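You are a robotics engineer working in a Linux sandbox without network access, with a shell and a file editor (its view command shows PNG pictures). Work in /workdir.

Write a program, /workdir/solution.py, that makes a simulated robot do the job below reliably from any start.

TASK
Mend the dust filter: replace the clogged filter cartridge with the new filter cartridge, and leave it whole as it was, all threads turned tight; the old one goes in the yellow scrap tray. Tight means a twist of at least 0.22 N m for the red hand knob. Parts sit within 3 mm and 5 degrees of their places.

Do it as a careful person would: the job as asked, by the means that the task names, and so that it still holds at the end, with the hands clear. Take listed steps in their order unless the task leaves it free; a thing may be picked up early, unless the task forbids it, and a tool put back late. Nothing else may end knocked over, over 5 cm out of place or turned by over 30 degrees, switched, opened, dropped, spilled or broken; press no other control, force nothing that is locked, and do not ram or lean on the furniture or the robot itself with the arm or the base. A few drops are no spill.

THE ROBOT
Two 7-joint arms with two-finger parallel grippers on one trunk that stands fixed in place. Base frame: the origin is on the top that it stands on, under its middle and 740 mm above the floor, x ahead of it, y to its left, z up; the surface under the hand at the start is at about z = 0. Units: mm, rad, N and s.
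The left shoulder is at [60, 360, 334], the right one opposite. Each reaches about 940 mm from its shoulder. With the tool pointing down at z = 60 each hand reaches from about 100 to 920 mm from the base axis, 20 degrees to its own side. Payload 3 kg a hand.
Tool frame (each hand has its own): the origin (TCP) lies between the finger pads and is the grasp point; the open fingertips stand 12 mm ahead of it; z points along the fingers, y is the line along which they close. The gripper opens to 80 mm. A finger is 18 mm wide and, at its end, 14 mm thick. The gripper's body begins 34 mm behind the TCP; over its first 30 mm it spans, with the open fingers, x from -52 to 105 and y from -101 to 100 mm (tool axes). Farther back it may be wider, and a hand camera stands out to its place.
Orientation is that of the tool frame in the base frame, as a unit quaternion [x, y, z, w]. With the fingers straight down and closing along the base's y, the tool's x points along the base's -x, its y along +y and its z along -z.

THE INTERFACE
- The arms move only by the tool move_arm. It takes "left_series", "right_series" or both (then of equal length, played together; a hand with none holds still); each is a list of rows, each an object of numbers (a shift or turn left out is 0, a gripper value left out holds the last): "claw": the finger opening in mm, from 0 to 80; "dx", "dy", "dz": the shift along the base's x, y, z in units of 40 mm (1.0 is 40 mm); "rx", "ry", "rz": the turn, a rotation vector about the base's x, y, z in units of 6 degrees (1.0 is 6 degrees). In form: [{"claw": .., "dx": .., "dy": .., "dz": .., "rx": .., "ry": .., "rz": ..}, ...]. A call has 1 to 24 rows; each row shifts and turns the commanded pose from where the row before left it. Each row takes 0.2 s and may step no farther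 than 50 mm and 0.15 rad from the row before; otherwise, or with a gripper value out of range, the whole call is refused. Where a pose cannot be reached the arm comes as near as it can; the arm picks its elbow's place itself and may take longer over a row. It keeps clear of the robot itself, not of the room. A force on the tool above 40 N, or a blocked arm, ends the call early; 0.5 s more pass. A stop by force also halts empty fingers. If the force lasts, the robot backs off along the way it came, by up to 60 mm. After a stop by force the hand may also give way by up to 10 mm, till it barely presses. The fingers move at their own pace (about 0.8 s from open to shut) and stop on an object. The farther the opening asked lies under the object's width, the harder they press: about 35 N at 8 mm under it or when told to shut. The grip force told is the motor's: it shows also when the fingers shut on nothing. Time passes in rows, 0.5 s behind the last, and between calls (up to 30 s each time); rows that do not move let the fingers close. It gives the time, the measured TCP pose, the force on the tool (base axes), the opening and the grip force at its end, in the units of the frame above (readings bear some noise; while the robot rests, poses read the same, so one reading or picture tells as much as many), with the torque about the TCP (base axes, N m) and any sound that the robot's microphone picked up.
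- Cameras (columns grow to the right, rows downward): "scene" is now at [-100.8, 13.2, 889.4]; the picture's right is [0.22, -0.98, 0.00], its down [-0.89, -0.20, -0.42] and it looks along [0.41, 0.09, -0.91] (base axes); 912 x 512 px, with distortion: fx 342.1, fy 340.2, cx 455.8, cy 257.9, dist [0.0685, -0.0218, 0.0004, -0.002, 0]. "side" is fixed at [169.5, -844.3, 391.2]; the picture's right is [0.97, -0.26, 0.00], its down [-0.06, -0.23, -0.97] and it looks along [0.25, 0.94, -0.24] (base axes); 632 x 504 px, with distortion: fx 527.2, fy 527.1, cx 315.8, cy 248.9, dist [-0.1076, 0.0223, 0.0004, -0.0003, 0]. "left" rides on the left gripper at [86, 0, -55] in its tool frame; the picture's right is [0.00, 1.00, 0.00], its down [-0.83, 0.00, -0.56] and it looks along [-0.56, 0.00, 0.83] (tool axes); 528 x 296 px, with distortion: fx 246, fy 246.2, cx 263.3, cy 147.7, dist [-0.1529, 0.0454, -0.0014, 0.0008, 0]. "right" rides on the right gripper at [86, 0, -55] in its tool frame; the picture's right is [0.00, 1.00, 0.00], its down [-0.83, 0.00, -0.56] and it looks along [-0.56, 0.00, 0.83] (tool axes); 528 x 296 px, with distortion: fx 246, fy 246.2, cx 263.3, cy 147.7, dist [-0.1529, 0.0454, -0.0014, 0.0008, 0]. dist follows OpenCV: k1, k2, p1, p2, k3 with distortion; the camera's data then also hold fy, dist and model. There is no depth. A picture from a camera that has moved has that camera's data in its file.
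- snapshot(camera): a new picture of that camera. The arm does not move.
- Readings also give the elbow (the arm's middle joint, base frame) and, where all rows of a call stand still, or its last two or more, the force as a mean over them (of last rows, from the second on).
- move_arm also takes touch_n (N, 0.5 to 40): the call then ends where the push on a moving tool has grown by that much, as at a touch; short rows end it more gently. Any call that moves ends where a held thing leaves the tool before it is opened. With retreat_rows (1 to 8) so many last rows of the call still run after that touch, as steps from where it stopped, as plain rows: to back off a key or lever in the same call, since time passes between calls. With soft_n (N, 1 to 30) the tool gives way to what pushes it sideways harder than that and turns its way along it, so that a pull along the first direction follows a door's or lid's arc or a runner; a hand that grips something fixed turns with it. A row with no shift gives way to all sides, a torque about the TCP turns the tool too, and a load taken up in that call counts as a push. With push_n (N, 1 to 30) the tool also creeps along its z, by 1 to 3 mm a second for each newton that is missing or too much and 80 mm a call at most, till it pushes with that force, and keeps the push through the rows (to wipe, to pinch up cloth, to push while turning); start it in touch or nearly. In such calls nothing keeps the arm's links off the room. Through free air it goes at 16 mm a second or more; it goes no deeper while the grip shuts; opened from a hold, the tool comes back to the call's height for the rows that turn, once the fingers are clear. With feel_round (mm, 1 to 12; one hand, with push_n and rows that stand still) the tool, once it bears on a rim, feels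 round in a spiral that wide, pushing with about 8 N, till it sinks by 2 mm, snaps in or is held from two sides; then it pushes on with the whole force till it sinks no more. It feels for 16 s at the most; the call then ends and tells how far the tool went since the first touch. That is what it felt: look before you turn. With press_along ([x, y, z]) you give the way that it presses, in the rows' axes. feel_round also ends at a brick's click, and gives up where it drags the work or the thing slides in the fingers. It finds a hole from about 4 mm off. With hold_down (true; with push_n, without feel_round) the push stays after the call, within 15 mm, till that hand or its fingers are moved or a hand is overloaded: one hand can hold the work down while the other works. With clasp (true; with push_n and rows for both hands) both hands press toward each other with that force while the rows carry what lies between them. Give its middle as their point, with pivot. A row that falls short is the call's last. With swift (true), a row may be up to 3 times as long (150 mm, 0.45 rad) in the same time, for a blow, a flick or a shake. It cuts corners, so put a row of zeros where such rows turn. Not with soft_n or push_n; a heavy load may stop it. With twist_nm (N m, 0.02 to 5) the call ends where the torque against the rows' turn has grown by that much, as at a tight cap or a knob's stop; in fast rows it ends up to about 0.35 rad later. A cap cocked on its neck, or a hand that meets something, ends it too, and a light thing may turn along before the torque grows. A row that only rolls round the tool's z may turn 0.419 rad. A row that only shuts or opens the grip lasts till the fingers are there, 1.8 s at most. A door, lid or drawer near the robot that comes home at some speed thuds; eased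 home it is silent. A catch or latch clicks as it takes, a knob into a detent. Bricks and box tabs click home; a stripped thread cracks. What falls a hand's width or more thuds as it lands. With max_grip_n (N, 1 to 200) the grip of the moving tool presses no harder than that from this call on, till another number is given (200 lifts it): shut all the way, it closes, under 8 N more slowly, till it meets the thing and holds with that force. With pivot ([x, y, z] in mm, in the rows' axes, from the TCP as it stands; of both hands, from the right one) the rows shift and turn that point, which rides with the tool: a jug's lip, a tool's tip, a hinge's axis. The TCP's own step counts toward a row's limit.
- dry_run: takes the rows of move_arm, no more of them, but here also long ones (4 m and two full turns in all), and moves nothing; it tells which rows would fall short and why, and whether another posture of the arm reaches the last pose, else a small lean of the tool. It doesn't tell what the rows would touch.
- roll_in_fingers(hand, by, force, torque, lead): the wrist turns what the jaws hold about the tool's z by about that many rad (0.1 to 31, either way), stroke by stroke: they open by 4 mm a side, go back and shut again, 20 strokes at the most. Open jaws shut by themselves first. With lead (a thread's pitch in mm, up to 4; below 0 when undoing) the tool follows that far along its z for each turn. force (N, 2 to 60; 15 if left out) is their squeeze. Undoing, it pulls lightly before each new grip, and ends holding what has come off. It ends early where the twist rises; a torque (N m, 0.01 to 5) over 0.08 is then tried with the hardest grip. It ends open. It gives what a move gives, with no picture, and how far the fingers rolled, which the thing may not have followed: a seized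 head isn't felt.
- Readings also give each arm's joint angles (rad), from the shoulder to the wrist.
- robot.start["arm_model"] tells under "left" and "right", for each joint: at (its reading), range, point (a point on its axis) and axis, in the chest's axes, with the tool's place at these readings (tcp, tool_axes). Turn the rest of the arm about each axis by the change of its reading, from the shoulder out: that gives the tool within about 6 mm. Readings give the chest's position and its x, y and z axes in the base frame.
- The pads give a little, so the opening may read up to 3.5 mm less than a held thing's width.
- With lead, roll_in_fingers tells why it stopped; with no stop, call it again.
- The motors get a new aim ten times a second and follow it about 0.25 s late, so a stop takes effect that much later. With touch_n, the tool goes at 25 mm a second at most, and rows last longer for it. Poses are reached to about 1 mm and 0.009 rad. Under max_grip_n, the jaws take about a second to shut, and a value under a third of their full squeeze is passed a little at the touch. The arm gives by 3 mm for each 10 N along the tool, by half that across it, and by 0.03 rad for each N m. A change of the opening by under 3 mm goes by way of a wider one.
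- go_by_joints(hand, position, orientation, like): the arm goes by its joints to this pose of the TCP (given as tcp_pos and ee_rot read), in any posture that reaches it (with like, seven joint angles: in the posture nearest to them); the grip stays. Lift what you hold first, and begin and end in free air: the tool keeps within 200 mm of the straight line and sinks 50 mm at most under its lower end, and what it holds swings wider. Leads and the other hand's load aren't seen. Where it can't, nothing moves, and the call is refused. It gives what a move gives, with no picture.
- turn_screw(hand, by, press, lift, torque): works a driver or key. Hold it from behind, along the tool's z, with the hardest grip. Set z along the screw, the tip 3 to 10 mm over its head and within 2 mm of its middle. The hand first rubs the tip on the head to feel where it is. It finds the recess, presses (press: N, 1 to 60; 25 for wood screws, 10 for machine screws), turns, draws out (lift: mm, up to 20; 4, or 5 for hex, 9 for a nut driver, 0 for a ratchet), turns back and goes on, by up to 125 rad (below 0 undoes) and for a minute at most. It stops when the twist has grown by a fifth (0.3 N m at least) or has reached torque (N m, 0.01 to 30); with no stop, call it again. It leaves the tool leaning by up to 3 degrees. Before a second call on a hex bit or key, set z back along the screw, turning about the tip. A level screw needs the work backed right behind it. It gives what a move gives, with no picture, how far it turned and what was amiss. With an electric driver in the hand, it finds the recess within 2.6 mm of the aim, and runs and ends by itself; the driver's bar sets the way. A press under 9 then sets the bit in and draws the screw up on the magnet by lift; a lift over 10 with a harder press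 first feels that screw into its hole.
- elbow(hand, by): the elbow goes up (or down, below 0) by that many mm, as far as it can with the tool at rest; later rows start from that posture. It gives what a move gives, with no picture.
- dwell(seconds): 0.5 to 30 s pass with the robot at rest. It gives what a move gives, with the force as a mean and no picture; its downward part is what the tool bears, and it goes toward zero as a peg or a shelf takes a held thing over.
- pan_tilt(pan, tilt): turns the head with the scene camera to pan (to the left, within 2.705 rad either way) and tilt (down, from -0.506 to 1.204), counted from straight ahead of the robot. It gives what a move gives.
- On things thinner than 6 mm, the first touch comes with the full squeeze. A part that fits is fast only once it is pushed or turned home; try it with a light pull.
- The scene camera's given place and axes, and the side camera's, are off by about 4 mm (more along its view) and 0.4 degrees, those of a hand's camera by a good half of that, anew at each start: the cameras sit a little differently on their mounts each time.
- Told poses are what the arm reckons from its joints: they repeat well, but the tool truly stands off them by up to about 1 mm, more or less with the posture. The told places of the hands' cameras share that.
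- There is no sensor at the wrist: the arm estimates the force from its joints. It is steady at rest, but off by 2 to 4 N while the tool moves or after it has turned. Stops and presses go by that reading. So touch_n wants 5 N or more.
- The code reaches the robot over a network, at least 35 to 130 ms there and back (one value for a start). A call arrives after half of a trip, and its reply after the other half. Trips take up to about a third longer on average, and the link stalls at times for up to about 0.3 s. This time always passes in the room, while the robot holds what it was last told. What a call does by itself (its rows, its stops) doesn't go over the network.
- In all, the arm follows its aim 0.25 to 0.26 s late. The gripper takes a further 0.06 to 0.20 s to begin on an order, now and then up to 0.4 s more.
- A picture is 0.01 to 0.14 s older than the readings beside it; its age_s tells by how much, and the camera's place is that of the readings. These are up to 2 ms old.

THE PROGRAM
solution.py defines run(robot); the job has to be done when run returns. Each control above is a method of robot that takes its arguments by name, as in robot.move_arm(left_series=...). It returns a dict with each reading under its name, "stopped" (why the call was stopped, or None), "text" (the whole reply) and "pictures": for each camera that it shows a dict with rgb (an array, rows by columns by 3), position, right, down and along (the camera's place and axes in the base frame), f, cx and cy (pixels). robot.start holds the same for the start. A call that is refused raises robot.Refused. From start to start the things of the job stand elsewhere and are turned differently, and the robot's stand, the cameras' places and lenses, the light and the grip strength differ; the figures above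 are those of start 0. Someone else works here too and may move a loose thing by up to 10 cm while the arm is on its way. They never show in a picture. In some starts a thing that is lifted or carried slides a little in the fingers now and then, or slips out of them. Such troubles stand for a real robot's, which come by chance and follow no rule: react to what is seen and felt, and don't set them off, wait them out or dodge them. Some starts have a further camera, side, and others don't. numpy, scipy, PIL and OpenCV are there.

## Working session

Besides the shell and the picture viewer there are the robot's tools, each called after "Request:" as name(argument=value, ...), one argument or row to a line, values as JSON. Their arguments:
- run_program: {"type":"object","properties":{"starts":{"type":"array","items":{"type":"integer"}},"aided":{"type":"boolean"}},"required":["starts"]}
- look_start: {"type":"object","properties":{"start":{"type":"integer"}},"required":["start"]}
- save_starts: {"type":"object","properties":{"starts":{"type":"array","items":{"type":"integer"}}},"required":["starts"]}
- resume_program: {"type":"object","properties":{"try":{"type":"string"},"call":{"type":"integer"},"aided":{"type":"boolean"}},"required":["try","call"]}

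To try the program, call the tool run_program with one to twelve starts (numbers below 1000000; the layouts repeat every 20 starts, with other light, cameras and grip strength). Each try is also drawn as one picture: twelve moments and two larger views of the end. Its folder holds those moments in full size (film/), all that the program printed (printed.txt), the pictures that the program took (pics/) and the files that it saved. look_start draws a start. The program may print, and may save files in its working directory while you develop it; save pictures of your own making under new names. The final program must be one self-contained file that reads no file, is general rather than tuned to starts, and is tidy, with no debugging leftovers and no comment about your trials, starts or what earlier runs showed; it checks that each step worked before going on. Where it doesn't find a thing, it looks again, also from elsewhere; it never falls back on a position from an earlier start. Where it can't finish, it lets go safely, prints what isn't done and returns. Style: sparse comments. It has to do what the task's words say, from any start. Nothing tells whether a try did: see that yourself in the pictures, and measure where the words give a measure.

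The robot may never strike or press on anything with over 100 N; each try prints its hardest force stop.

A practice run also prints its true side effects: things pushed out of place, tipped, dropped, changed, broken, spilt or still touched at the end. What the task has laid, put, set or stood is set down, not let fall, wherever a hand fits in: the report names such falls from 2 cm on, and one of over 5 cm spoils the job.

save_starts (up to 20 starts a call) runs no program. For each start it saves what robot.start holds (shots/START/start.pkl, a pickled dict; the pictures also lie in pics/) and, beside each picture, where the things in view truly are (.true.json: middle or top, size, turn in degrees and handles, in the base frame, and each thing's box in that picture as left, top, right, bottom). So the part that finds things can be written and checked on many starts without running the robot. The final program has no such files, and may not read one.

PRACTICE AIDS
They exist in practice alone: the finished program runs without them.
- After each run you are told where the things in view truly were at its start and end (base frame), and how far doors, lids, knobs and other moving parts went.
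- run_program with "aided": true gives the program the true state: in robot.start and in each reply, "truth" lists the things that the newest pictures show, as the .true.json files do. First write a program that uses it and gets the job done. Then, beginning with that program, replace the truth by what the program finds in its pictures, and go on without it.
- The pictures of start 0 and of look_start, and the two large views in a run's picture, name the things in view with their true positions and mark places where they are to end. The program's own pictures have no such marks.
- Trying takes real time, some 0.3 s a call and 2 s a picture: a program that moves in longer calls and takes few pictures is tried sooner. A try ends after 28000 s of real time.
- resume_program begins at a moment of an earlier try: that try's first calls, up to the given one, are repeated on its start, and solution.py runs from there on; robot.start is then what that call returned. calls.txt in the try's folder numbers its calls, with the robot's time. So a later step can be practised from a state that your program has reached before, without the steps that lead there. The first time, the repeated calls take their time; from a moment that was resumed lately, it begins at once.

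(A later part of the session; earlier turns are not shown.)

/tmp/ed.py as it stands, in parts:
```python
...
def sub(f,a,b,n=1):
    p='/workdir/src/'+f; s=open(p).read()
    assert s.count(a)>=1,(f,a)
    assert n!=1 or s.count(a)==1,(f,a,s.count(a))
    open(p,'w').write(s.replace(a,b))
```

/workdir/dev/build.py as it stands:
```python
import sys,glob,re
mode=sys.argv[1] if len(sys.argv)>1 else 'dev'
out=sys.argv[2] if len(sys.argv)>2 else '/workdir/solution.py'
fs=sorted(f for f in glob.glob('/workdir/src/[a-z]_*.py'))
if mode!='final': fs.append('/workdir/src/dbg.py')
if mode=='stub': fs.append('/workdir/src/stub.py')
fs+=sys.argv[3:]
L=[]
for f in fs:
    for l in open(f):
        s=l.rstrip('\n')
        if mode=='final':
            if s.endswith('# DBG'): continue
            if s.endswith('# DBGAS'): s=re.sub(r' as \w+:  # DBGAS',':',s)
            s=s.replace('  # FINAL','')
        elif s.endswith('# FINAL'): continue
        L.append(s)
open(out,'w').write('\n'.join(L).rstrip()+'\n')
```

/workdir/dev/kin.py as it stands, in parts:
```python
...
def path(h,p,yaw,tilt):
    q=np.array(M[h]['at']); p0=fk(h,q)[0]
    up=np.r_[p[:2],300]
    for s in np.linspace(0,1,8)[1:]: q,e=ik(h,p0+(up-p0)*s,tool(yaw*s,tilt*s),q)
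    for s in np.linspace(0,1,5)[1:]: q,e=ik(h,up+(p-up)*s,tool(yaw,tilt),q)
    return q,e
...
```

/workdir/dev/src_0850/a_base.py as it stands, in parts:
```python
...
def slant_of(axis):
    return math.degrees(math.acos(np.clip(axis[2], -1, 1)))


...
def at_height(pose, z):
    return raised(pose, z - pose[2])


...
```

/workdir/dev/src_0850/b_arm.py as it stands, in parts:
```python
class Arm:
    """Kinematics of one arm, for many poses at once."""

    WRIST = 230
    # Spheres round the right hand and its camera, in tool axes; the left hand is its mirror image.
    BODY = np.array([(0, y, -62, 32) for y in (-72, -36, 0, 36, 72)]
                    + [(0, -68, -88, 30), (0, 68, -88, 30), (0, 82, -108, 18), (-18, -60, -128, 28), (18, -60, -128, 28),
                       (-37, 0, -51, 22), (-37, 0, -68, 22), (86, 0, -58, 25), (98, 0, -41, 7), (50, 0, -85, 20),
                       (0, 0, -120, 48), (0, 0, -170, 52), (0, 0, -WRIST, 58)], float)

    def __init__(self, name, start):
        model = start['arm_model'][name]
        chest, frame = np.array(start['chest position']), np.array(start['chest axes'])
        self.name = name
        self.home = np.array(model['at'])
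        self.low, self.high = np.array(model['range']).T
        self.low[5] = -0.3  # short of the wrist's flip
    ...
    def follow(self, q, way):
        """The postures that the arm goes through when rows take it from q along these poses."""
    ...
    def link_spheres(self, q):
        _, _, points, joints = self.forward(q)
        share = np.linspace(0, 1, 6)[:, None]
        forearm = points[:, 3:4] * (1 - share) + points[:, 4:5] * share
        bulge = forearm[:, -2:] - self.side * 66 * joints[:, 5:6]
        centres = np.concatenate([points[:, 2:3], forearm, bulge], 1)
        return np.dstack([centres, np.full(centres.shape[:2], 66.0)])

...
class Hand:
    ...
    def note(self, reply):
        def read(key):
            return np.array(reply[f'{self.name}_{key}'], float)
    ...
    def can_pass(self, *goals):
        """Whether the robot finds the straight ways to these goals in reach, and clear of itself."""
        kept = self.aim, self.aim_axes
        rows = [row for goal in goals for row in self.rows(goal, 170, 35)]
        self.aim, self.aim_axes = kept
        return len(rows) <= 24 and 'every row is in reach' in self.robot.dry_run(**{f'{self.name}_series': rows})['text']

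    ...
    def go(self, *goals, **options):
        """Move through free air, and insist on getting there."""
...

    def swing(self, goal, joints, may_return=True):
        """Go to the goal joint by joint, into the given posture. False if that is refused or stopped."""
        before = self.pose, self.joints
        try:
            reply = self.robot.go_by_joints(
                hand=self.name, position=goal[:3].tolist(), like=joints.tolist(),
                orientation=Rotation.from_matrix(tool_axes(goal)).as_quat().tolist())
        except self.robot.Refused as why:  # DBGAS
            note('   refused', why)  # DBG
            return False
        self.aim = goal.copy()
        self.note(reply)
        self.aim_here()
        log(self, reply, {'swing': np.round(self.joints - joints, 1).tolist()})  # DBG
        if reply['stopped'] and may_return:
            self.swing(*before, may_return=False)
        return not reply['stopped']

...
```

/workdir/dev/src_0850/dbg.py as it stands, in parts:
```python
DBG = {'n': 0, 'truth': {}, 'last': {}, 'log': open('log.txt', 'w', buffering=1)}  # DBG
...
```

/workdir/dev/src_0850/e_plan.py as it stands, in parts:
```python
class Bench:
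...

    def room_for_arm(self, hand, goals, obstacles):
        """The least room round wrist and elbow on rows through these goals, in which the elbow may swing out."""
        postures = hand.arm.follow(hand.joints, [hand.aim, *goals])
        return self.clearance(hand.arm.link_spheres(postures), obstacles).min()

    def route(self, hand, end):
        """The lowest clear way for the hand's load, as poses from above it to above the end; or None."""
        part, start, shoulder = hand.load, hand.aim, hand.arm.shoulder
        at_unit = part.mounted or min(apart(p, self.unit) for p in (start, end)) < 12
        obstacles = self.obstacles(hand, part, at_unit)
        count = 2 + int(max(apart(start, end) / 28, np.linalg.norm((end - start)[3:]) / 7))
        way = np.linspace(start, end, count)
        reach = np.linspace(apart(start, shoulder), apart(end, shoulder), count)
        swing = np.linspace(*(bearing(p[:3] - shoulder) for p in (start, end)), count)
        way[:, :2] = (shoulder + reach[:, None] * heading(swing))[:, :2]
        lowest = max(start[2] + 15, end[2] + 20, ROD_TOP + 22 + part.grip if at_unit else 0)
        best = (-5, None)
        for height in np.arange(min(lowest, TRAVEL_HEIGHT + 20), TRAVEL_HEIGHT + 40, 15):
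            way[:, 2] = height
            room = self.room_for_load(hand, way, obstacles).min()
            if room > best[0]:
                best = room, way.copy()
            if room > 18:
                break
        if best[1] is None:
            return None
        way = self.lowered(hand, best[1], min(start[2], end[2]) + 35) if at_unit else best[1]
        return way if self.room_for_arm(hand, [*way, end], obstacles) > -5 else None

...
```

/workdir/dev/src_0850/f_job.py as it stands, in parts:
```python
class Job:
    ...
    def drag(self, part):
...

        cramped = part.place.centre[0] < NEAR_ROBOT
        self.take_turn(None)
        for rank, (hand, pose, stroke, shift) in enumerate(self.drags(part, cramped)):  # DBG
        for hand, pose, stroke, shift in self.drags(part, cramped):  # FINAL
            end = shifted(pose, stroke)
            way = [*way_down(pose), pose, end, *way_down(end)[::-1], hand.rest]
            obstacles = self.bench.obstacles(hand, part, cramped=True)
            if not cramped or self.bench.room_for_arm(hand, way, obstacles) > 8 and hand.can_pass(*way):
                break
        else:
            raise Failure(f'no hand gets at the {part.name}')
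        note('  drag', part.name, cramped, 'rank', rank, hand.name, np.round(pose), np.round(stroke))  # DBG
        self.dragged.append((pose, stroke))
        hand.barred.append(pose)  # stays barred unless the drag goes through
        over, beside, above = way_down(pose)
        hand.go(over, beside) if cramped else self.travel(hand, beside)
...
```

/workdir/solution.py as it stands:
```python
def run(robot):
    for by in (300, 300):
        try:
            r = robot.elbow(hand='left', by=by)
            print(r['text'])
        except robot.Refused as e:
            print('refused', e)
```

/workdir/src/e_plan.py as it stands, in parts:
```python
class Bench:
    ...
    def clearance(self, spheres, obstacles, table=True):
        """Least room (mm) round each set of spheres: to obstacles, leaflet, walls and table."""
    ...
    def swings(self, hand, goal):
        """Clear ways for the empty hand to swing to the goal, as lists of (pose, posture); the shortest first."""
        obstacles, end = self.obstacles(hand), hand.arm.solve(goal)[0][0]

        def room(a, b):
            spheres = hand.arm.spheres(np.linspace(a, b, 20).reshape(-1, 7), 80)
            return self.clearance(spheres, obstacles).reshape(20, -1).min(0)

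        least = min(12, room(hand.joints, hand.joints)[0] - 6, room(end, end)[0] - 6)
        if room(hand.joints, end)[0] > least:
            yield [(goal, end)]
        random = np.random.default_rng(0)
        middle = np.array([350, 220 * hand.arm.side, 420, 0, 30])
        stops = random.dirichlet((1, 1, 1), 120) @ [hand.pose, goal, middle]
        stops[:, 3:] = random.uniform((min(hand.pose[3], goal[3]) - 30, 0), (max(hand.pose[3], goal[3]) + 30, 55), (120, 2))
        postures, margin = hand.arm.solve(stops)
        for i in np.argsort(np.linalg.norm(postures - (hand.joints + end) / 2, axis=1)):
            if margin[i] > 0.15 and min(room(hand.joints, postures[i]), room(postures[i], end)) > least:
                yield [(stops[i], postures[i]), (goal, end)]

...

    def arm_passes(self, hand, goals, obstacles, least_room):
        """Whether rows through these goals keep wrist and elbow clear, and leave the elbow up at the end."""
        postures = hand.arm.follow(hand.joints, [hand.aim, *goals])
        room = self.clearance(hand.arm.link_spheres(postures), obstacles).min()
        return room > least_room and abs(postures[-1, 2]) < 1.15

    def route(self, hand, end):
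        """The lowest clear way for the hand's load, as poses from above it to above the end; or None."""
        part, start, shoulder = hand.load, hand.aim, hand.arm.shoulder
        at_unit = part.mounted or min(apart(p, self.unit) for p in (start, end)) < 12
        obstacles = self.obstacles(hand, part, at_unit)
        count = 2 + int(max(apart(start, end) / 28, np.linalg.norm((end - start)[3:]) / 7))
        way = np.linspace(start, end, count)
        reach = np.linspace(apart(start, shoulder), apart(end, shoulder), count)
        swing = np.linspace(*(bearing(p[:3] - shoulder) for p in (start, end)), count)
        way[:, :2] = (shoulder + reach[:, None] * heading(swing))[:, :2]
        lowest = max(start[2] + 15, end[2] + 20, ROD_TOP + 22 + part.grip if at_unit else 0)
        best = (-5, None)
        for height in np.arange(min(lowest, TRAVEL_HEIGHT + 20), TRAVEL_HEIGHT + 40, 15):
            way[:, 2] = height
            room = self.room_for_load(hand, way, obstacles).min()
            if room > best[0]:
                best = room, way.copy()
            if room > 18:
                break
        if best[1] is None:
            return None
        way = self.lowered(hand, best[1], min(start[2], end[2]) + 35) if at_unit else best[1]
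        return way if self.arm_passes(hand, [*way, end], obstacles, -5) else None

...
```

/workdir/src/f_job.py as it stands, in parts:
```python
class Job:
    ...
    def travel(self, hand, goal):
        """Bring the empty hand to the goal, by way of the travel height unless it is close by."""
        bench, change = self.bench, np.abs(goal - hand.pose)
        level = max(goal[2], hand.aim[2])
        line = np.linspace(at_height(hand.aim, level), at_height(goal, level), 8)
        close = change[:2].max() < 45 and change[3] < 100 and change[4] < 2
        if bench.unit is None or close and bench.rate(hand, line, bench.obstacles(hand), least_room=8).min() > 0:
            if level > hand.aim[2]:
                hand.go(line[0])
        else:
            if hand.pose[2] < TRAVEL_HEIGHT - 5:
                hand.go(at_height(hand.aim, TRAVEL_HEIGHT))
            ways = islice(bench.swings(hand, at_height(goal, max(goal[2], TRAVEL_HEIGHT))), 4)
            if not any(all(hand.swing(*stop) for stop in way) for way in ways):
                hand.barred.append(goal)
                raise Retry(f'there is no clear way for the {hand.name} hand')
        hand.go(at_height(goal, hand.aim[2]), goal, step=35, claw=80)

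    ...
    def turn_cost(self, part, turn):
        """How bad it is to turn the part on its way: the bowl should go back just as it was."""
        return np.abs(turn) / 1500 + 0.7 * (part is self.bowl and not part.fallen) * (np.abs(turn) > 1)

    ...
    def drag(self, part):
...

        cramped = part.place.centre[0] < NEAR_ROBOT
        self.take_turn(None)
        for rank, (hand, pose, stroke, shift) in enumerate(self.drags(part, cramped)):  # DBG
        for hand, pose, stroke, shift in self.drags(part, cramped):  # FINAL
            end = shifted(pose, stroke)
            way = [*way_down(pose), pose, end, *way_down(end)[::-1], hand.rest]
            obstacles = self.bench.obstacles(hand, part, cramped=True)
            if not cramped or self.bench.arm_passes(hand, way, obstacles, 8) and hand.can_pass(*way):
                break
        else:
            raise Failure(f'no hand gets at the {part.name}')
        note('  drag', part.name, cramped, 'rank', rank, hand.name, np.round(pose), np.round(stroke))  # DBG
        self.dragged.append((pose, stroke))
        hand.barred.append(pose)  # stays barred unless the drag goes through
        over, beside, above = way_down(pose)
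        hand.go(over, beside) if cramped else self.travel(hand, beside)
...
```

```bash
cd /workdir; cp dev/final_0855.py solution.py
```

```text
(no output)
```

```bash
cd /workdir; python3 - <<'E'
import sys; sys.path.insert(0,'dev')
from ed import sub
sub('e_plan.py','''    def arm_passes(self, hand, goals, obstacles, least_room):
        """Whether rows through these goals keep wrist and elbow clear, and leave the elbow up at the end."""
        postures = hand.arm.follow(hand.joints, [hand.aim, *goals])
        room = self.clearance(hand.arm.link_spheres(postures), obstacles).min()
        return room > least_room and abs(postures[-1, 2]) < 1.15
''','''    def room_for_arm(self, hand, goals, obstacles):
        """The least room round wrist and elbow on rows through these goals, in which the elbow may swing out."""
        postures = hand.arm.follow(hand.joints, [hand.aim, *goals])
        return self.clearance(hand.arm.link_spheres(postures), obstacles).min()
''')
sub('e_plan.py',"return way if self.arm_passes(hand, [*way, end], obstacles, -5) else None","return way if self.room_for_arm(hand, [*way, end], obstacles) > -5 else None")
sub('f_job.py',"self.bench.arm_passes(hand, way, obstacles, 8) and","self.bench.room_for_arm(hand, way, obstacles) > 8 and")
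sub('b_arm.py','''    def swing(self, goal, joints, may_return=True):''','''    def lift_elbow(self):
        """Bring the elbow back up if it has swung far aside."""
        if abs(self.joints[2]) > 0.9:
            self.note(self.robot.elbow(hand=self.name, by=300))
            note('   elbow', np.round(self.joints, 1))  # DBG

    def swing(self, goal, joints, may_return=True):''')
sub('f_job.py','''                hand.go(at_height(hand.aim, TRAVEL_HEIGHT))
            ways =''','''                hand.go(at_height(hand.aim, TRAVEL_HEIGHT))
            hand.lift_elbow()
            ways =''')
# long lines
sub('b_arm.py','''                    + [(0, -68, -88, 30), (0, 68, -88, 30), (0, 82, -108, 18), (-18, -60, -128, 28), (18, -60, -128, 28),
                       (-37, 0, -51, 22), (-37, 0, -68, 22), (86, 0, -58, 25), (98, 0, -41, 7), (50, 0, -85, 20),
                       (0, 0, -120, 48), (0, 0, -170, 52), (0, 0, -WRIST, 58)], float)''','''                    + [(0, -68, -88, 30), (0, 68, -88, 30), (0, 82, -108, 18), (-18, -60, -128, 28),
                       (18, -60, -128, 28), (-37, 0, -51, 22), (-37, 0, -68, 22), (86, 0, -58, 25), (98, 0, -41, 7),
                       (50, 0, -85, 20), (0, 0, -120, 48), (0, 0, -170, 52), (0, 0, -WRIST, 58)], float)''')
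sub('b_arm.py','''        return len(rows) <= 24 and 'every row is in reach' in self.robot.dry_run(**{f'{self.name}_series': rows})['text']''','''        if len(rows) > 24:
            return False
        return 'every row is in reach' in self.robot.dry_run(**{f'{self.name}_series': rows})['text']''')
sub('e_plan.py','''        stops[:, 3:] = random.uniform((min(hand.pose[3], goal[3]) - 30, 0), (max(hand.pose[3], goal[3]) + 30, 55), (120, 2))''','''        yaws = sorted([hand.pose[3], goal[3]])
        stops[:, 3:] = random.uniform((yaws[0] - 30, 0), (yaws[1] + 30, 55), (120, 2))''')
E
python3 dev/build.py final /tmp/f.py; awk 'length>120{print FILENAME": "FNR": "length}' /tmp/f.py; (python3 dev/p11.py 0 10 > /tmp/n1 & python3 dev/p11.py 10 20 > /tmp/n2; wait); diff <(cat /tmp/o1 /tmp/o2 | sed 's/ [0-9]*s$//') <(cat /tmp/n1 /tmp/n2 | sed 's/ [0-9]*s$//') && echo same; python3 dev/build.py dev solution.py dev/inj4.py
```

```text
same
```

Request:
run_program(
  starts=[1,6,18,3],
  aided=true,
)

```text
start 1: the program ran to its end; ended at 521 s after 317 calls; force stops 0; side effects: none; picture: runs/040_start1/film.png
truly, at the start (base frame, mm): new filter cartridge middle [278.0, -199.0, 38.0], turned 142.0 degrees; filter bowl middle [327.0, -88.0, 94.0], turned -90.0 degrees; red hand knob middle [327.0, -89.0, 160.0], turned -90.0 degrees; clogged filter cartridge middle [327.0, -88.0, 78.0], turned -90.0 degrees; tray top [180.0, 151.0, 4.0], turned -62.0 degrees; leaflet middle [600.0, -138.0, 133.0], turned -94.0 degrees
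truly, at the end (base frame, mm): new filter cartridge middle [328.0, -88.0, 78.0], turned 155.0 degrees; filter bowl middle [328.0, -88.0, 94.0], turned -90.0 degrees; red hand knob middle [326.0, -89.0, 160.0], turned -139.0 degrees; clogged filter cartridge middle [178.0, 150.0, 42.0], turned -117.0 degrees; tray top [180.0, 151.0, 4.0], turned -62.0 degrees
Trying again: the clogged cartridge slipped out of the fingers (injected).
Trying again: the new cartridge slipped out of the fingers.
The knob is tight: it bore 0.60 N m.
The filter is mended.
521.1

start 6: the program ran to its end; ended at 573 s after 358 calls; force stops 0; side effects: none; picture: runs/040_start6/film.png
truly, at the start (base frame, mm): new filter cartridge middle [243.0, -328.0, 38.0], turned -129.0 degrees; filter bowl middle [277.0, -38.0, 94.0], turned -90.0 degrees; red hand knob middle [277.0, -39.0, 160.0], turned -90.0 degrees; clogged filter cartridge middle [277.0, -38.0, 78.0], turned -90.0 degrees; tray top [292.0, 247.0, 4.0], turned -88.0 degrees; leaflet middle [552.0, -62.0, 133.0], turned -91.0 degrees
truly, at the end (base frame, mm): new filter cartridge middle [277.0, -38.0, 78.0], turned -125.0 degrees; filter bowl middle [277.0, -39.0, 94.0], turned -90.0 degrees; red hand knob middle [278.0, -38.0, 160.0], turned -20.0 degrees; clogged filter cartridge middle [291.0, 251.0, 42.0], turned -96.0 degrees; tray top [292.0, 247.0, 4.0], turned -88.0 degrees; yellow scrap tray middle [292.0, 247.0, 18.0], turned -88.0 degrees
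Trying again: the knob slipped out of the fingers (injected).
Trying again: no hand could take the knob where it was.
The knob is tight: it bore 0.68 N m.
The filter is mended.
573.4

start 18: the program ran to its end; ended at 552 s after 310 calls; force stops 0; side effects: none; picture: runs/040_start18/film.png
truly, at the start (base frame, mm): new filter cartridge middle [230.0, -248.0, 38.0], turned -138.0 degrees; filter bowl middle [227.0, -38.0, 94.0], turned -90.0 degrees; red hand knob middle [227.0, -39.0, 160.0], turned -90.0 degrees; clogged filter cartridge middle [227.0, -38.0, 78.0], turned -90.0 degrees; tray top [267.0, 237.0, 4.0], turned -73.0 degrees; leaflet middle [503.0, -58.0, 133.0], turned -87.0 degrees
truly, at the end (base frame, mm): new filter cartridge middle [227.0, -38.0, 78.0], turned -48.0 degrees; filter bowl middle [227.0, -38.0, 94.0], turned 75.0 degrees; red hand knob middle [226.0, -39.0, 160.0], turned -129.0 degrees; clogged filter cartridge middle [270.0, 238.0, 42.0], turned -90.0 degrees; yellow scrap tray middle [267.0, 237.0, 18.0], turned -73.0 degrees
Trying again: the bowl slipped out of the fingers (injected).
The knob is tight: it bore 0.55 N m.
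The filter is mended.
552.1

start 3: the program ran to its end; ended at 518 s after 283 calls; force stops 0; side effects: none; picture: runs/040_start3/film.png
truly, at the start (base frame, mm): new filter cartridge middle [193.0, -229.0, 38.0], turned 124.0 degrees; filter bowl middle [277.0, -88.0, 94.0], turned -90.0 degrees; red hand knob middle [277.0, -89.0, 160.0], turned -90.0 degrees; clogged filter cartridge middle [277.0, -88.0, 78.0], turned -90.0 degrees; tray top [139.0, 177.0, 4.0], turned -52.0 degrees; leaflet middle [531.0, -177.0, 133.0], turned -95.0 degrees
truly, at the end (base frame, mm): new filter cartridge middle [277.0, -88.0, 78.0], turned 144.0 degrees; filter bowl middle [277.0, -87.0, 94.0], turned -164.0 degrees; red hand knob middle [276.0, -89.0, 160.0], turned -135.0 degrees; clogged filter cartridge middle [141.0, 178.0, 42.0], turned -140.0 degrees; tray top [139.0, 177.0, 4.0], turned -52.0 degrees; leaflet middle [531.0, -177.0, 133.0], turned -95.0 degrees
Trying again: the bowl slipped out of the fingers (injected).
The knob is tight: it bore 0.63 N m.
The filter is mended.
517.7
```

```bash
cd /workdir; cp dev/final_0855.py solution.py
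```

```text
(no output)
```

```bash
cd /workdir; cp -r src dev/src_0945; python3 dev/build.py final; python3 - <<'E'
import ast,re,collections
src=open('/workdir/solution.py').read(); t=ast.parse(src)
words=collections.Counter(re.findall(r'[A-Za-z_]\w*',src))
defs=set()
for n in ast.walk(t):
    if isinstance(n,(ast.FunctionDef,ast.ClassDef)): defs.add(n.name)
    if isinstance(n,ast.Name) and isinstance(n.ctx,ast.Store): defs.add(n.id)
    if isinstance(n,ast.Attribute) and isinstance(n.ctx,ast.Store): defs.add(n.attr)
    if isinstance(n,ast.alias): defs.add(n.asname or n.name)
print('used once:',[d for d in defs if words[d]<2])
# undefined globals
import builtins,symtable
top=symtable.symtable(src,'s','exec'); g={s.get_name() for s in top.get_symbols() if s.is_assigned() or s.is_imported() or s.is_namespace()}
def walk(tb):
    for s in tb.get_symbols():
        if s.is_global() and s.get_name() not in g and not hasattr(builtins,s.get_name()): print('undefined',s.get_name(),tb.get_name())
    for c in tb.get_children(): walk(c)
walk(top)
E
grep -n "DBG\|FINAL\|inject\|spoil\|truth\|open(" solution.py; grep -n "#" solution.py; wc -l solution.py; awk 'length>120' solution.py
```

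```text
used once: []
19:BACK_WALL, LEFT_WALL, FRONT_EDGE, RIGHT_EDGE = 413.0, 612.0, -420.0, -615.0  # from the filter
24:TIGHT = 0.22  # N m
27:# Where the fingers can take a part: `level` along and `side` beside its axis, from the end `way`
28:# and within `widest` of it. The hand sets it down with that end `rest` from upright, within `leans`.
30:# With the hand at `end_lean`, the part is left `tilt` from upright.
207:    # Spheres round the right hand and its camera, in tool axes; the left hand is its mirror image.
219:        self.low[5] = -0.3  # short of the wrist's flip
533:        order = np.lexsort([-depths, [colour != 'cream' for colour in thing.colours]])  # the bowl is clear
709:        margin[np.ptp(q[:, 4].reshape(2, -1), axis=0) > 1.5] = -1  # the wrist would flip on the way down
711:            margin[drawn_back(poses, Arm.WRIST)[:, 0] < -40] = -1  # behind the mast
812:    OUTLOOKS = ((330, 200, 34), (330, 380, 34), (400, 280, 10), (260, 170, 45), (470, 390, 10))  # x, y, lean
835:    # Trying again
877:    # Moving about
903:    # Looking
938:            if thing is self.bowl:  # cocked on the cartridge
1056:    # Choosing grasps
1168:    # Picking and placing
1302:                for pose, way in self.dragged:  # if it still lies where it was dragged, do it differently
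1325:        hand.barred.append(pose)  # stays barred unless the drag goes through
1416:    # The knob
1547 solution.py
```

Request:
run_program(
  starts=[202,203,204,205,206,207,208,209,210,211],
)

```text
start 202: the program ran to its end; ended at 442 s after 238 calls; force stops 0; side effects: none; picture: runs/041_start202/film.png
truly, at the start (base frame, mm): new filter cartridge middle [199.0, -266.0, 38.0], turned 57.0 degrees; filter bowl middle [227.0, -38.0, 94.0], turned -90.0 degrees; red hand knob middle [227.0, -39.0, 160.0], turned -90.0 degrees; clogged filter cartridge middle [227.0, -38.0, 78.0], turned -90.0 degrees; tray top [282.0, 290.0, 4.0], turned -51.0 degrees; leaflet middle [487.0, -158.0, 133.0], turned -87.0 degrees
truly, at the end (base frame, mm): new filter cartridge middle [227.0, -38.0, 78.0], turned 57.0 degrees; filter bowl middle [227.0, -38.0, 94.0], turned -89.0 degrees; red hand knob middle [226.0, -39.0, 160.0], turned -120.0 degrees; clogged filter cartridge middle [280.0, 293.0, 42.0], turned -70.0 degrees; tray top [282.0, 290.0, 4.0], turned -51.0 degrees; yellow scrap tray middle [282.0, 290.0, 18.0], turned -51.0 degrees; leaflet middle [487.0, -158.0, 133.0], turned -87.0 degrees
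The knob is tight: it bore 0.49 N m.
The filter is mended.

start 203: the program ran to its end; ended at 416 s after 230 calls; force stops 0; side effects: none; picture: runs/041_start203/film.png
truly, at the start (base frame, mm): new filter cartridge middle [193.0, -229.0, 38.0], turned 124.0 degrees; filter bowl middle [277.0, -88.0, 94.0], turned -90.0 degrees; red hand knob middle [277.0, -89.0, 160.0], turned -90.0 degrees; clogged filter cartridge middle [277.0, -88.0, 78.0], turned -90.0 degrees; tray top [139.0, 177.0, 4.0], turned -52.0 degrees; leaflet middle [531.0, -177.0, 133.0], turned -95.0 degrees
truly, at the end (base frame, mm): new filter cartridge middle [277.0, -88.0, 78.0], turned 144.0 degrees; filter bowl middle [277.0, -87.0, 94.0], turned -90.0 degrees; red hand knob middle [278.0, -87.0, 160.0], turned 45.0 degrees; clogged filter cartridge middle [138.0, 178.0, 42.0], turned -140.0 degrees; tray top [139.0, 177.0, 4.0], turned -52.0 degrees; leaflet middle [531.0, -177.0, 133.0], turned -95.0 degrees
The knob is tight: it bore 0.42 N m.
The filter is mended.

start 204: the program ran to its end; ended at 524 s after 291 calls; force stops 0; side effects: none; picture: runs/041_start204/film.png
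truly, at the start (base frame, mm): new filter cartridge middle [247.0, -203.0, 38.0], turned 90.0 degrees; filter bowl middle [277.0, 12.0, 94.0], turned -90.0 degrees; red hand knob middle [277.0, 11.0, 160.0], turned -90.0 degrees; clogged filter cartridge middle [277.0, 12.0, 78.0], turned -90.0 degrees; tray top [127.0, 155.0, 4.0], turned -95.0 degrees; leaflet middle [550.0, 112.0, 133.0], turned -93.0 degrees
truly, at the end (base frame, mm): new filter cartridge middle [277.0, 12.0, 78.0], turned 91.0 degrees; filter bowl middle [277.0, 13.0, 94.0], turned -87.0 degrees; red hand knob middle [276.0, 12.0, 160.0], turned 163.0 degrees; clogged filter cartridge middle [125.0, 160.0, 42.0], turned -114.0 degrees; tray top [127.0, 155.0, 4.0], turned -95.0 degrees
Trying again: the bowl slipped out of the fingers.
Trying again: the fingers missed the bowl.
The knob is tight: it bore 0.45 N m.
The filter is mended.

start 205: the program ran to its end; ended at 429 s after 259 calls; force stops 0; side effects: none; picture: runs/041_start205/film.png
truly, at the start (base frame, mm): new filter cartridge middle [208.0, -281.0, 38.0], turned 143.0 degrees; filter bowl middle [327.0, -88.0, 94.0], turned -90.0 degrees; red hand knob middle [327.0, -89.0, 160.0], turned -90.0 degrees; clogged filter cartridge middle [327.0, -88.0, 78.0], turned -90.0 degrees; tray top [249.0, 175.0, 4.0], turned -118.0 degrees; leaflet middle [577.0, -199.0, 133.0], turned -91.0 degrees
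truly, at the end (base frame, mm): new filter cartridge middle [327.0, -88.0, 78.0], turned 153.0 degrees; filter bowl middle [327.0, -87.0, 94.0], turned -90.0 degrees; red hand knob middle [326.0, -89.0, 160.0], turned -140.0 degrees; clogged filter cartridge middle [250.0, 175.0, 42.0], turned -100.0 degrees; tray top [249.0, 175.0, 4.0], turned -118.0 degrees; leaflet middle [577.0, -199.0, 133.0], turned -91.0 degrees; yellow scrap tray middle [249.0, 175.0, 18.0], turned -118.0 degrees
The knob is tight: it bore 0.56 N m.
The filter is mended.

start 206: the program ran to its end; ended at 564 s after 336 calls; force stops 0; side effects: none; picture: runs/041_start206/film.png
truly, at the start (base frame, mm): new filter cartridge middle [243.0, -328.0, 38.0], turned -129.0 degrees; filter bowl middle [277.0, -38.0, 94.0], turned -90.0 degrees; red hand knob middle [277.0, -39.0, 160.0], turned -90.0 degrees; clogged filter cartridge middle [277.0, -38.0, 78.0], turned -90.0 degrees; tray top [292.0, 247.0, 4.0], turned -88.0 degrees; leaflet middle [552.0, -62.0, 133.0], turned -91.0 degrees
truly, at the end (base frame, mm): new filter cartridge middle [277.0, -38.0, 78.0], turned -129.0 degrees; filter bowl middle [277.0, -38.0, 94.0], turned -90.0 degrees; red hand knob middle [276.0, -39.0, 160.0], turned -132.0 degrees; clogged filter cartridge middle [291.0, 249.0, 42.0], turned -102.0 degrees; tray top [292.0, 247.0, 4.0], turned -88.0 degrees; yellow scrap tray middle [292.0, 247.0, 18.0], turned -88.0 degrees
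Trying again: the clogged cartridge slipped out of the fingers.
Trying again: the clogged cartridge slipped out of the fingers.
Trying again: the fingers missed the bowl.
The knob is tight: it bore 0.51 N m.
The filter is mended.

start 207: the program ran to its end; ended at 440 s after 242 calls; force stops 0; side effects: none; picture: runs/041_start207/film.png
truly, at the start (base frame, mm): new filter cartridge middle [314.0, -463.0, 38.0], turned -164.0 degrees; filter bowl middle [327.0, -88.0, 94.0], turned -90.0 degrees; red hand knob middle [327.0, -89.0, 160.0], turned -90.0 degrees; clogged filter cartridge middle [327.0, -88.0, 78.0], turned -90.0 degrees; tray top [238.0, 159.0, 4.0], turned -67.0 degrees; leaflet middle [596.0, -63.0, 133.0], turned -87.0 degrees
truly, at the end (base frame, mm): new filter cartridge middle [327.0, -88.0, 78.0], turned -154.0 degrees; filter bowl middle [327.0, -87.0, 94.0], turned -89.0 degrees; red hand knob middle [327.0, -87.0, 160.0], turned 75.0 degrees; clogged filter cartridge middle [239.0, 158.0, 42.0], turned -91.0 degrees; tray top [238.0, 159.0, 4.0], turned -67.0 degrees
The knob is tight: it bore 0.52 N m.
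The filter is mended.

start 208: the program ran to its end; ended at 421 s after 242 calls; force stops 0; side effects: none; picture: runs/041_start208/film.png
truly, at the start (base frame, mm): new filter cartridge middle [190.0, -194.0, 38.0], turned 104.0 degrees; filter bowl middle [327.0, 112.0, 94.0], turned -90.0 degrees; red hand knob middle [327.0, 111.0, 160.0], turned -90.0 degrees; clogged filter cartridge middle [327.0, 112.0, 78.0], turned -90.0 degrees; tray top [329.0, 418.0, 4.0], turned -68.0 degrees; leaflet middle [607.0, 169.0, 133.0], turned -89.0 degrees; yellow scrap tray middle [329.0, 418.0, 18.0], turned -68.0 degrees
truly, at the end (base frame, mm): new filter cartridge middle [327.0, 111.0, 78.0], turned 75.0 degrees; filter bowl middle [327.0, 111.0, 94.0], turned -91.0 degrees; red hand knob middle [326.0, 111.0, 160.0], turned -126.0 degrees; clogged filter cartridge middle [329.0, 419.0, 42.0], turned -40.0 degrees; tray top [329.0, 418.0, 4.0], turned -68.0 degrees; yellow scrap tray middle [329.0, 418.0, 18.0], turned -68.0 degrees
The knob is tight: it bore 0.49 N m.
The filter is mended.

start 209: the program ran to its end; ended at 584 s after 329 calls; force stops 0; side effects: none; picture: runs/041_start209/film.png
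truly, at the start (base frame, mm): new filter cartridge middle [337.0, -219.0, 38.0], turned -62.0 degrees; filter bowl middle [327.0, 12.0, 94.0], turned -90.0 degrees; red hand knob middle [327.0, 11.0, 160.0], turned -90.0 degrees; clogged filter cartridge middle [327.0, 12.0, 78.0], turned -90.0 degrees; tray top [219.0, 235.0, 4.0], turned -128.0 degrees; leaflet middle [588.0, -43.0, 133.0], turned -98.0 degrees; yellow scrap tray middle [219.0, 235.0, 18.0], turned -128.0 degrees
truly, at the end (base frame, mm): new filter cartridge middle [327.0, 12.0, 78.0], turned -62.0 degrees; filter bowl middle [327.0, 13.0, 94.0], turned -90.0 degrees; red hand knob middle [327.0, 13.0, 160.0], turned 81.0 degrees; clogged filter cartridge middle [220.0, 234.0, 42.0], turned -90.0 degrees; tray top [219.0, 235.0, 4.0], turned -128.0 degrees; yellow scrap tray middle [219.0, 235.0, 18.0], turned -128.0 degrees
Trying again: the knob slipped out of the fingers.
Trying again: the knob does not stand upright yet.
The knob is tight: it bore 0.56 N m.
The filter is mended.

start 210: the program ran to its end; ended at 435 s after 246 calls; force stops 0; side effects: none; picture: runs/041_start210/film.png
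truly, at the start (base frame, mm): new filter cartridge middle [97.0, -99.0, 38.0], turned 117.0 degrees; filter bowl middle [227.0, -38.0, 94.0], turned -90.0 degrees; red hand knob middle [227.0, -39.0, 160.0], turned -90.0 degrees; clogged filter cartridge middle [227.0, -38.0, 78.0], turned -90.0 degrees; tray top [296.0, 260.0, 4.0], turned -75.0 degrees; leaflet middle [495.0, -80.0, 133.0], turned -89.0 degrees; yellow scrap tray middle [296.0, 260.0, 18.0], turned -75.0 degrees
truly, at the end (base frame, mm): new filter cartridge middle [227.0, -38.0, 78.0], turned 117.0 degrees; filter bowl middle [227.0, -37.0, 94.0], turned -90.0 degrees; red hand knob middle [226.0, -38.0, 160.0], turned -157.0 degrees; clogged filter cartridge middle [298.0, 261.0, 42.0], turned -50.0 degrees; tray top [296.0, 260.0, 4.0], turned -75.0 degrees; yellow scrap tray middle [296.0, 260.0, 18.0], turned -75.0 degrees
The knob is tight: it bore 0.48 N m.
The filter is mended.

start 211: the program ran to its end; ended at 485 s after 288 calls; force stops 0; side effects: none; picture: runs/041_start211/film.png
truly, at the start (base frame, mm): new filter cartridge middle [256.0, -353.0, 38.0], turned -157.0 degrees; filter bowl middle [327.0, -38.0, 94.0], turned -90.0 degrees; red hand knob middle [327.0, -39.0, 160.0], turned -90.0 degrees; clogged filter cartridge middle [327.0, -38.0, 78.0], turned -90.0 degrees; tray top [362.0, 262.0, 4.0], turned -121.0 degrees; leaflet middle [600.0, 9.0, 133.0], turned -91.0 degrees
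truly, at the end (base frame, mm): new filter cartridge middle [327.0, -38.0, 78.0], turned -147.0 degrees; filter bowl middle [326.0, -38.0, 94.0], turned -30.0 degrees; red hand knob middle [326.0, -39.0, 160.0], turned -133.0 degrees; clogged filter cartridge middle [360.0, 261.0, 42.0], turned -89.0 degrees; tray top [362.0, 263.0, 4.0], turned -121.0 degrees; yellow scrap tray middle [362.0, 263.0, 18.0], turned -121.0 degrees
Trying again: the bowl slipped out of the fingers.
The knob is tight: it bore 0.51 N m.
The filter is mended.
```

```bash
cd /workdir; cp solution.py dev/final_0945.py
```

```text
(no output)
```

```bash
cd /workdir; cmp solution.py dev/final_0945.py && echo same
for s in 202 203 204 205 206 207 208 209 210 211; do ls runs/041_start$s/pics/*.png | tail -1; done; ls runs/041_start211/pics/*.png | wc -l; ls runs/041_start211/pics | head -8; sed -n 1,12p dev/sheet.py
```

```text
same
runs/041_start202/pics/276_right.png
runs/041_start203/pics/264_right.png
runs/041_start204/pics/330_right.png
runs/041_start205/pics/296_right.png
runs/041_start206/pics/378_right.png
runs/041_start207/pics/279_right.png
runs/041_start208/pics/278_right.png
runs/041_start209/pics/371_right.png
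runs/041_start210/pics/284_right.png
runs/041_start211/pics/327_right.png
55
000_left.json
000_left.png
000_right.json
000_right.png
000_scene.json
000_scene.png
000_side.json
000_side.png
import sys, pickle, glob, cv2, numpy as np
def load(f):
    if f.endswith('.pkl'): return pickle.load(open(f,'rb'))['rgb'][:,:,::-1].copy()
    return cv2.imread(f)
def sheet(files, out, cols=3, scale=1.0, crop=None):
    ims=[]
    for f in files:
        im=load(f) if isinstance(f,str) else f
        if crop: im=im[crop[1]:crop[3],crop[0]:crop[2]]
        im=cv2.resize(im,None,fx=scale,fy=scale,interpolation=cv2.INTER_CUBIC if scale>1 else cv2.INTER_AREA)
        if isinstance(f,str): cv2.putText(im,'/'.join(f.split('/')[-3:])[-34:],(3,12),0,0.4,(0,255,255),1)
        ims.append(im)
```

View /workdir/runs/041_start211/film.png

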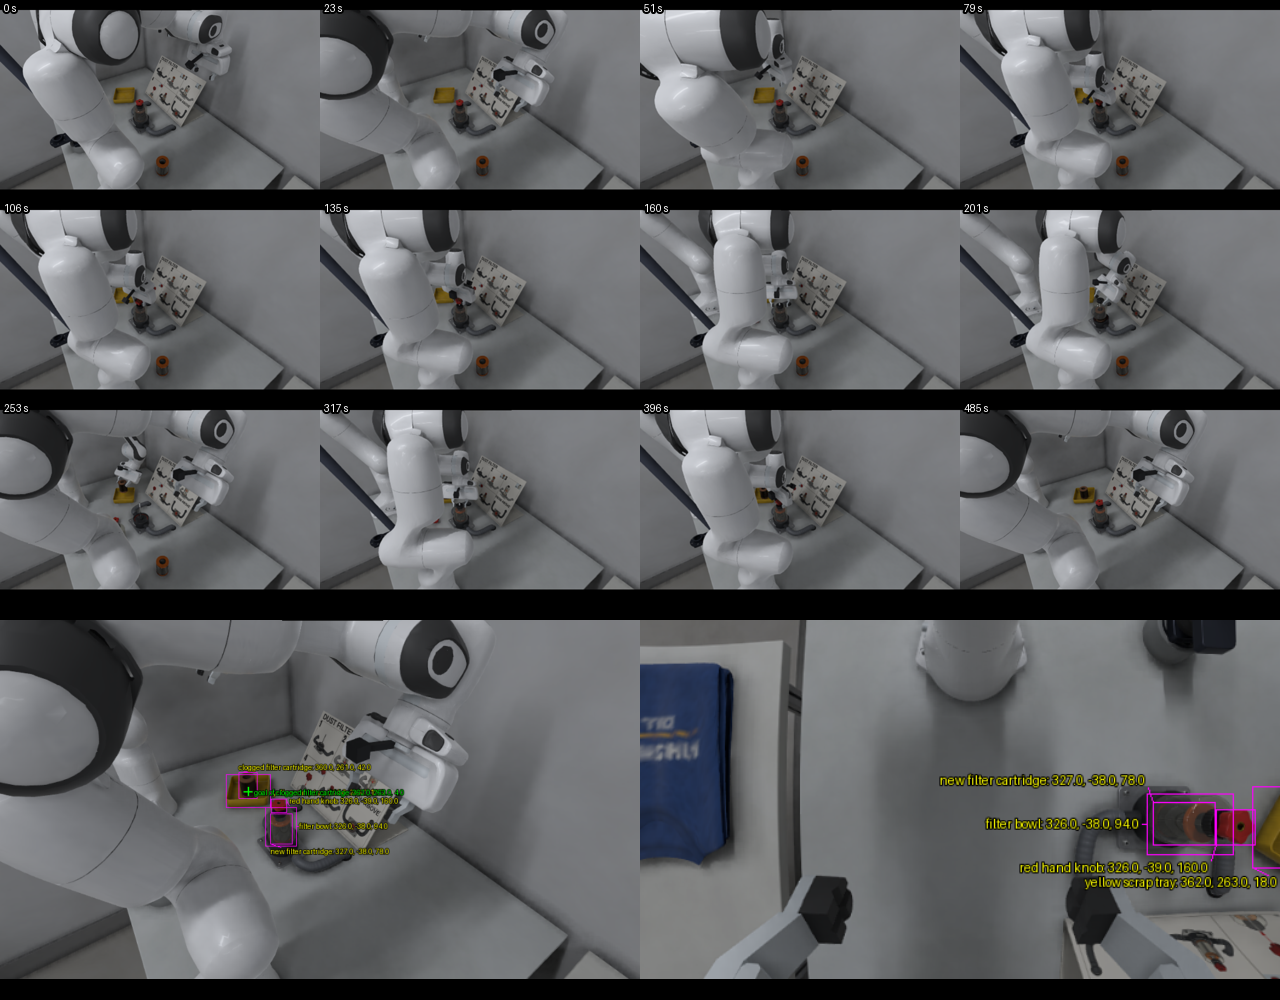

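```bash
cd /workdir; ls runs/041_start211/pics/*.png | tr '\n' ' ' | sed 's#runs/041_start211/pics/##g'; echo; F=$(ls runs/041_start211/pics/*.png | sed -n 16,39p); python3 dev/sheet.py v/s211.png 4 0.75 $F; awk 'NR>85 && NR<150' runs/041_start211/calls.txt | tr '\n' ';'
```

```text
000_left.png 000_right.png 000_scene.png 000_side.png 002_left.png 006_right.png 012_left.png 014_left.png 016_left.png 024_right.png 027_right.png 029_right.png 034_right.png 038_right.png 043_right.png 094_right.png 107_right.png 110_left.png 116_right.png 118_right.png 120_right.png 125_right.png 127_right.png 143_left.png 145_left.png 148_left.png 153_left.png 164_left.png 171_right.png 177_right.png 180_right.png 188_right.png 193_right.png 199_right.png 202_right.png 208_right.png 212_right.png 220_right.png 224_right.png 231_right.png 238_right.png 244_right.png 251_right.png 257_right.png 263_right.png 270_right.png 276_right.png 283_right.png 289_right.png 295_right.png 302_right.png 308_right.png 315_right.png 321_right.png 327_right.png 
86 173.1 s snapshot;87 176.8 s go_by_joints;88 177.7 s move_arm;89 180.7 s go_by_joints;90 181.9 s move_arm;91 181.9 s snapshot;92 183.6 s move_arm;93 183.7 s snapshot;94 185.3 s move_arm;95 185.4 s snapshot;96 190.5 s move_arm;97 192.6 s go_by_joints;98 193.8 s move_arm;99 193.8 s snapshot;100 195.7 s move_arm;101 195.8 s snapshot;102 197.3 s move_arm;103 200.6 s move_arm;104 202.2 s move_arm;105 204.8 s move_arm;106 207.5 s move_arm;107 209.9 s move_arm;108 211.1 s move_arm;109 212.2 s move_arm;110 214.0 s move_arm;111 216.0 s go_by_joints;112 217.0 s move_arm;113 219.9 s go_by_joints;114 221.5 s move_arm;115 221.6 s snapshot;116 223.2 s move_arm;117 223.2 s snapshot;118 224.9 s move_arm;119 224.9 s snapshot;120 232.1 s move_arm;121 238.4 s go_by_joints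;122 240.0 s move_arm;123 240.1 s snapshot;124 241.6 s move_arm;125 244.7 s move_arm;126 246.4 s move_arm;127 248.8 s move_arm;128 253.0 s move_arm;129 253.8 s move_arm;130 256.5 s move_arm;131 257.7 s move_arm;132 258.8 s move_arm;133 258.9 s snapshot;134 261.2 s move_arm;135 262.6 s go_by_joints;136 263.6 s move_arm;137 264.7 s go_by_joints;138 266.5 s move_arm;139 266.5 s snapshot;140 268.0 s move_arm;141 271.1 s move_arm;142 271.9 s move_arm;143 272.7 s move_arm;144 274.3 s move_arm;145 274.4 s snapshot;146 275.6 s move_arm;147 280.2 s move_arm;148 280.2 s snapshot;149 281.2 s move_arm;
```

View /workdir/v/s211.png

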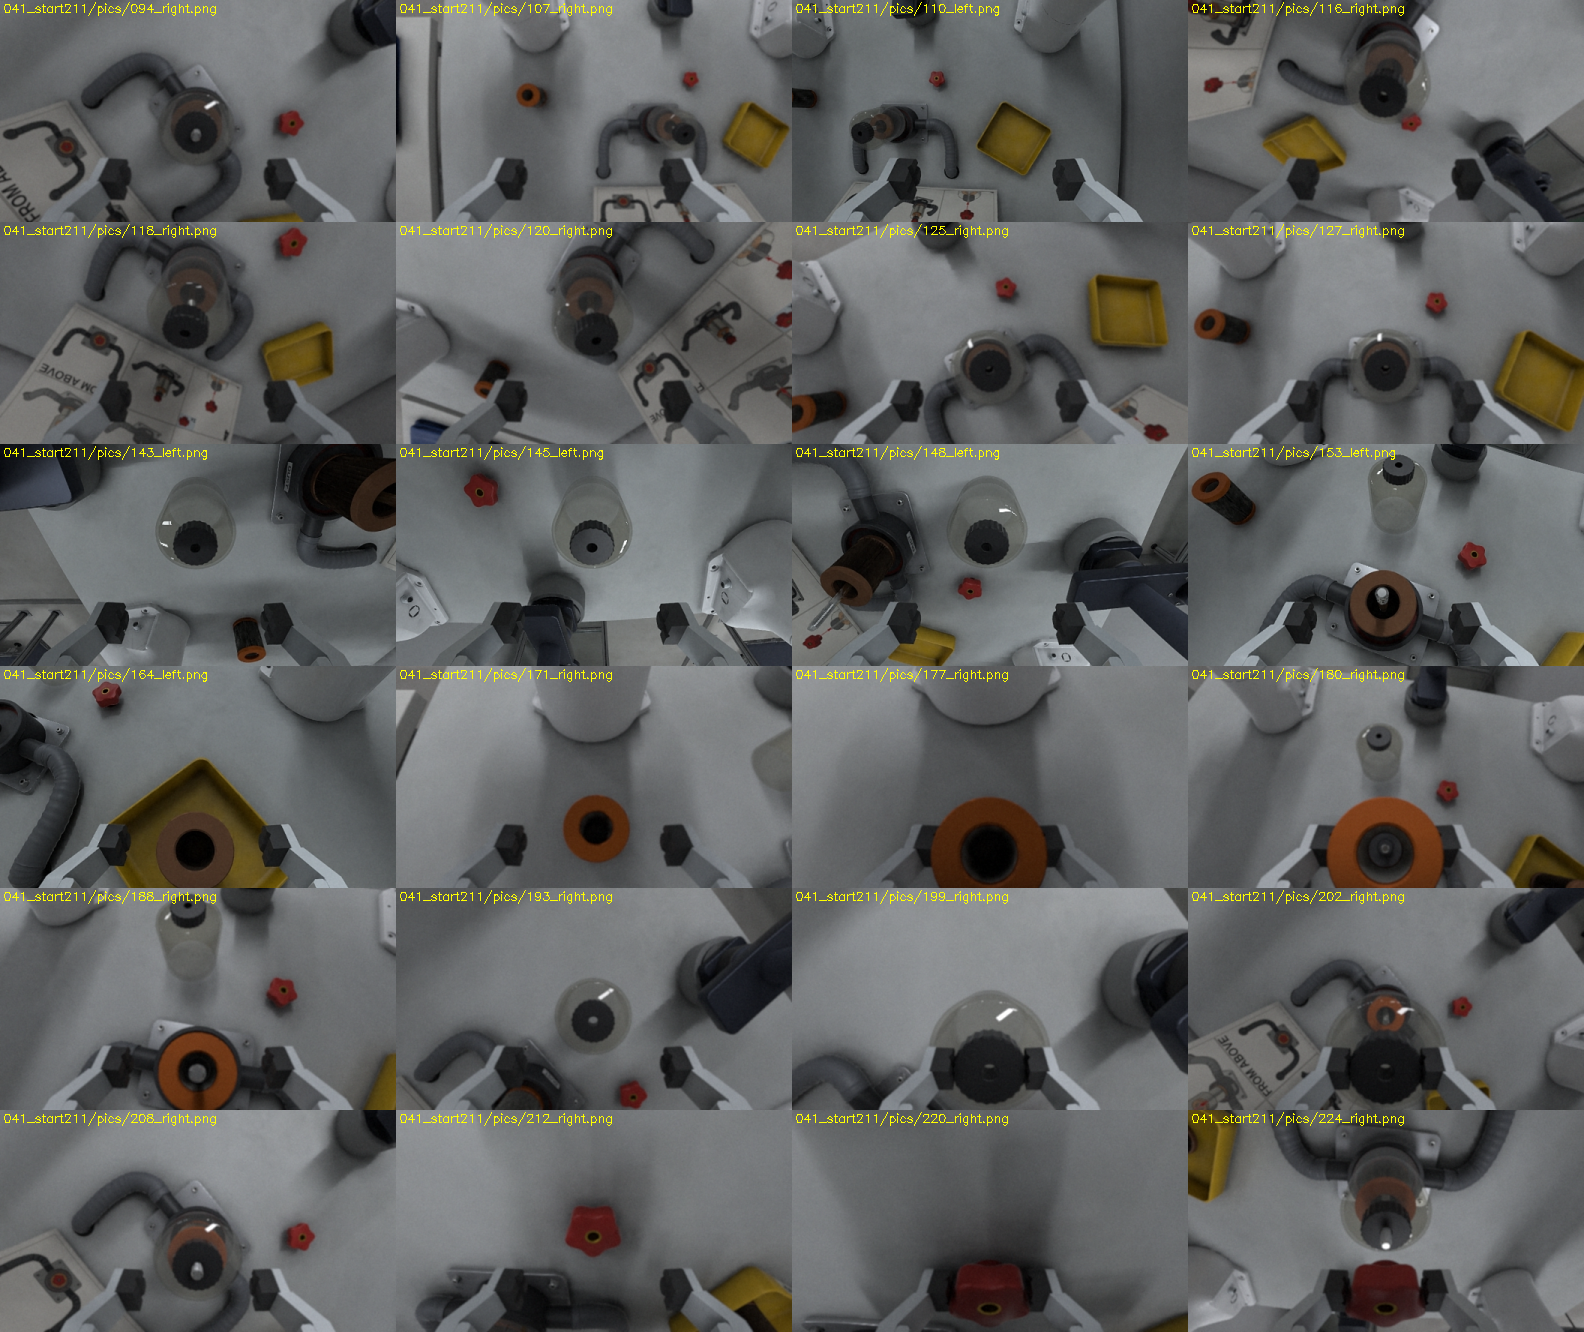

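```bash
cd /workdir; python3 - <<'E'
import sys; sys.path.insert(0,'dev')
from ed import sub
sub('f_job.py','''        return np.abs(turn) / 1500 + 0.7 * (part is self.bowl and not part.fallen) * (np.abs(turn) > 1)''','''        keeps_its_turn = part is self.bowl and slant_of(part.place.axes[:, 2]) < 45
        return np.abs(turn) / 1500 + 0.7 * keeps_its_turn * (np.abs(turn) > 1)''')
E
grep -n "bowl.place = \|bowl.place, " src/f_job.py; python3 dev/build.py final; python3 dev/p11.py 11 12; diff solution.py dev/final_0945.py
```

```text
236:        note('  unit', describe(self.bowl, self.bowl.place, 1), np.round(errors, 1).tolist(), self.turner.name, self.stroke_yaw)  # DBG
332:        place, self.bowl.place = self.bowl.place, None
337:        self.bowl.place = place
11 knob [207.  62.  95.] 1.92 pick r 54 30 park [167. -58.  54.] 1.86 old 2.31 new 3.6 refit 50 50 3.81 net 0 1s
1060,1061c1060
<         keeps_its_turn = part is self.bowl and slant_of(part.place.axes[:, 2]) < 45
<         return np.abs(turn) / 1500 + 0.7 * keeps_its_turn * (np.abs(turn) > 1)
---
>         return np.abs(turn) / 1500 + 0.7 * (part is self.bowl and not part.fallen) * (np.abs(turn) > 1)
```

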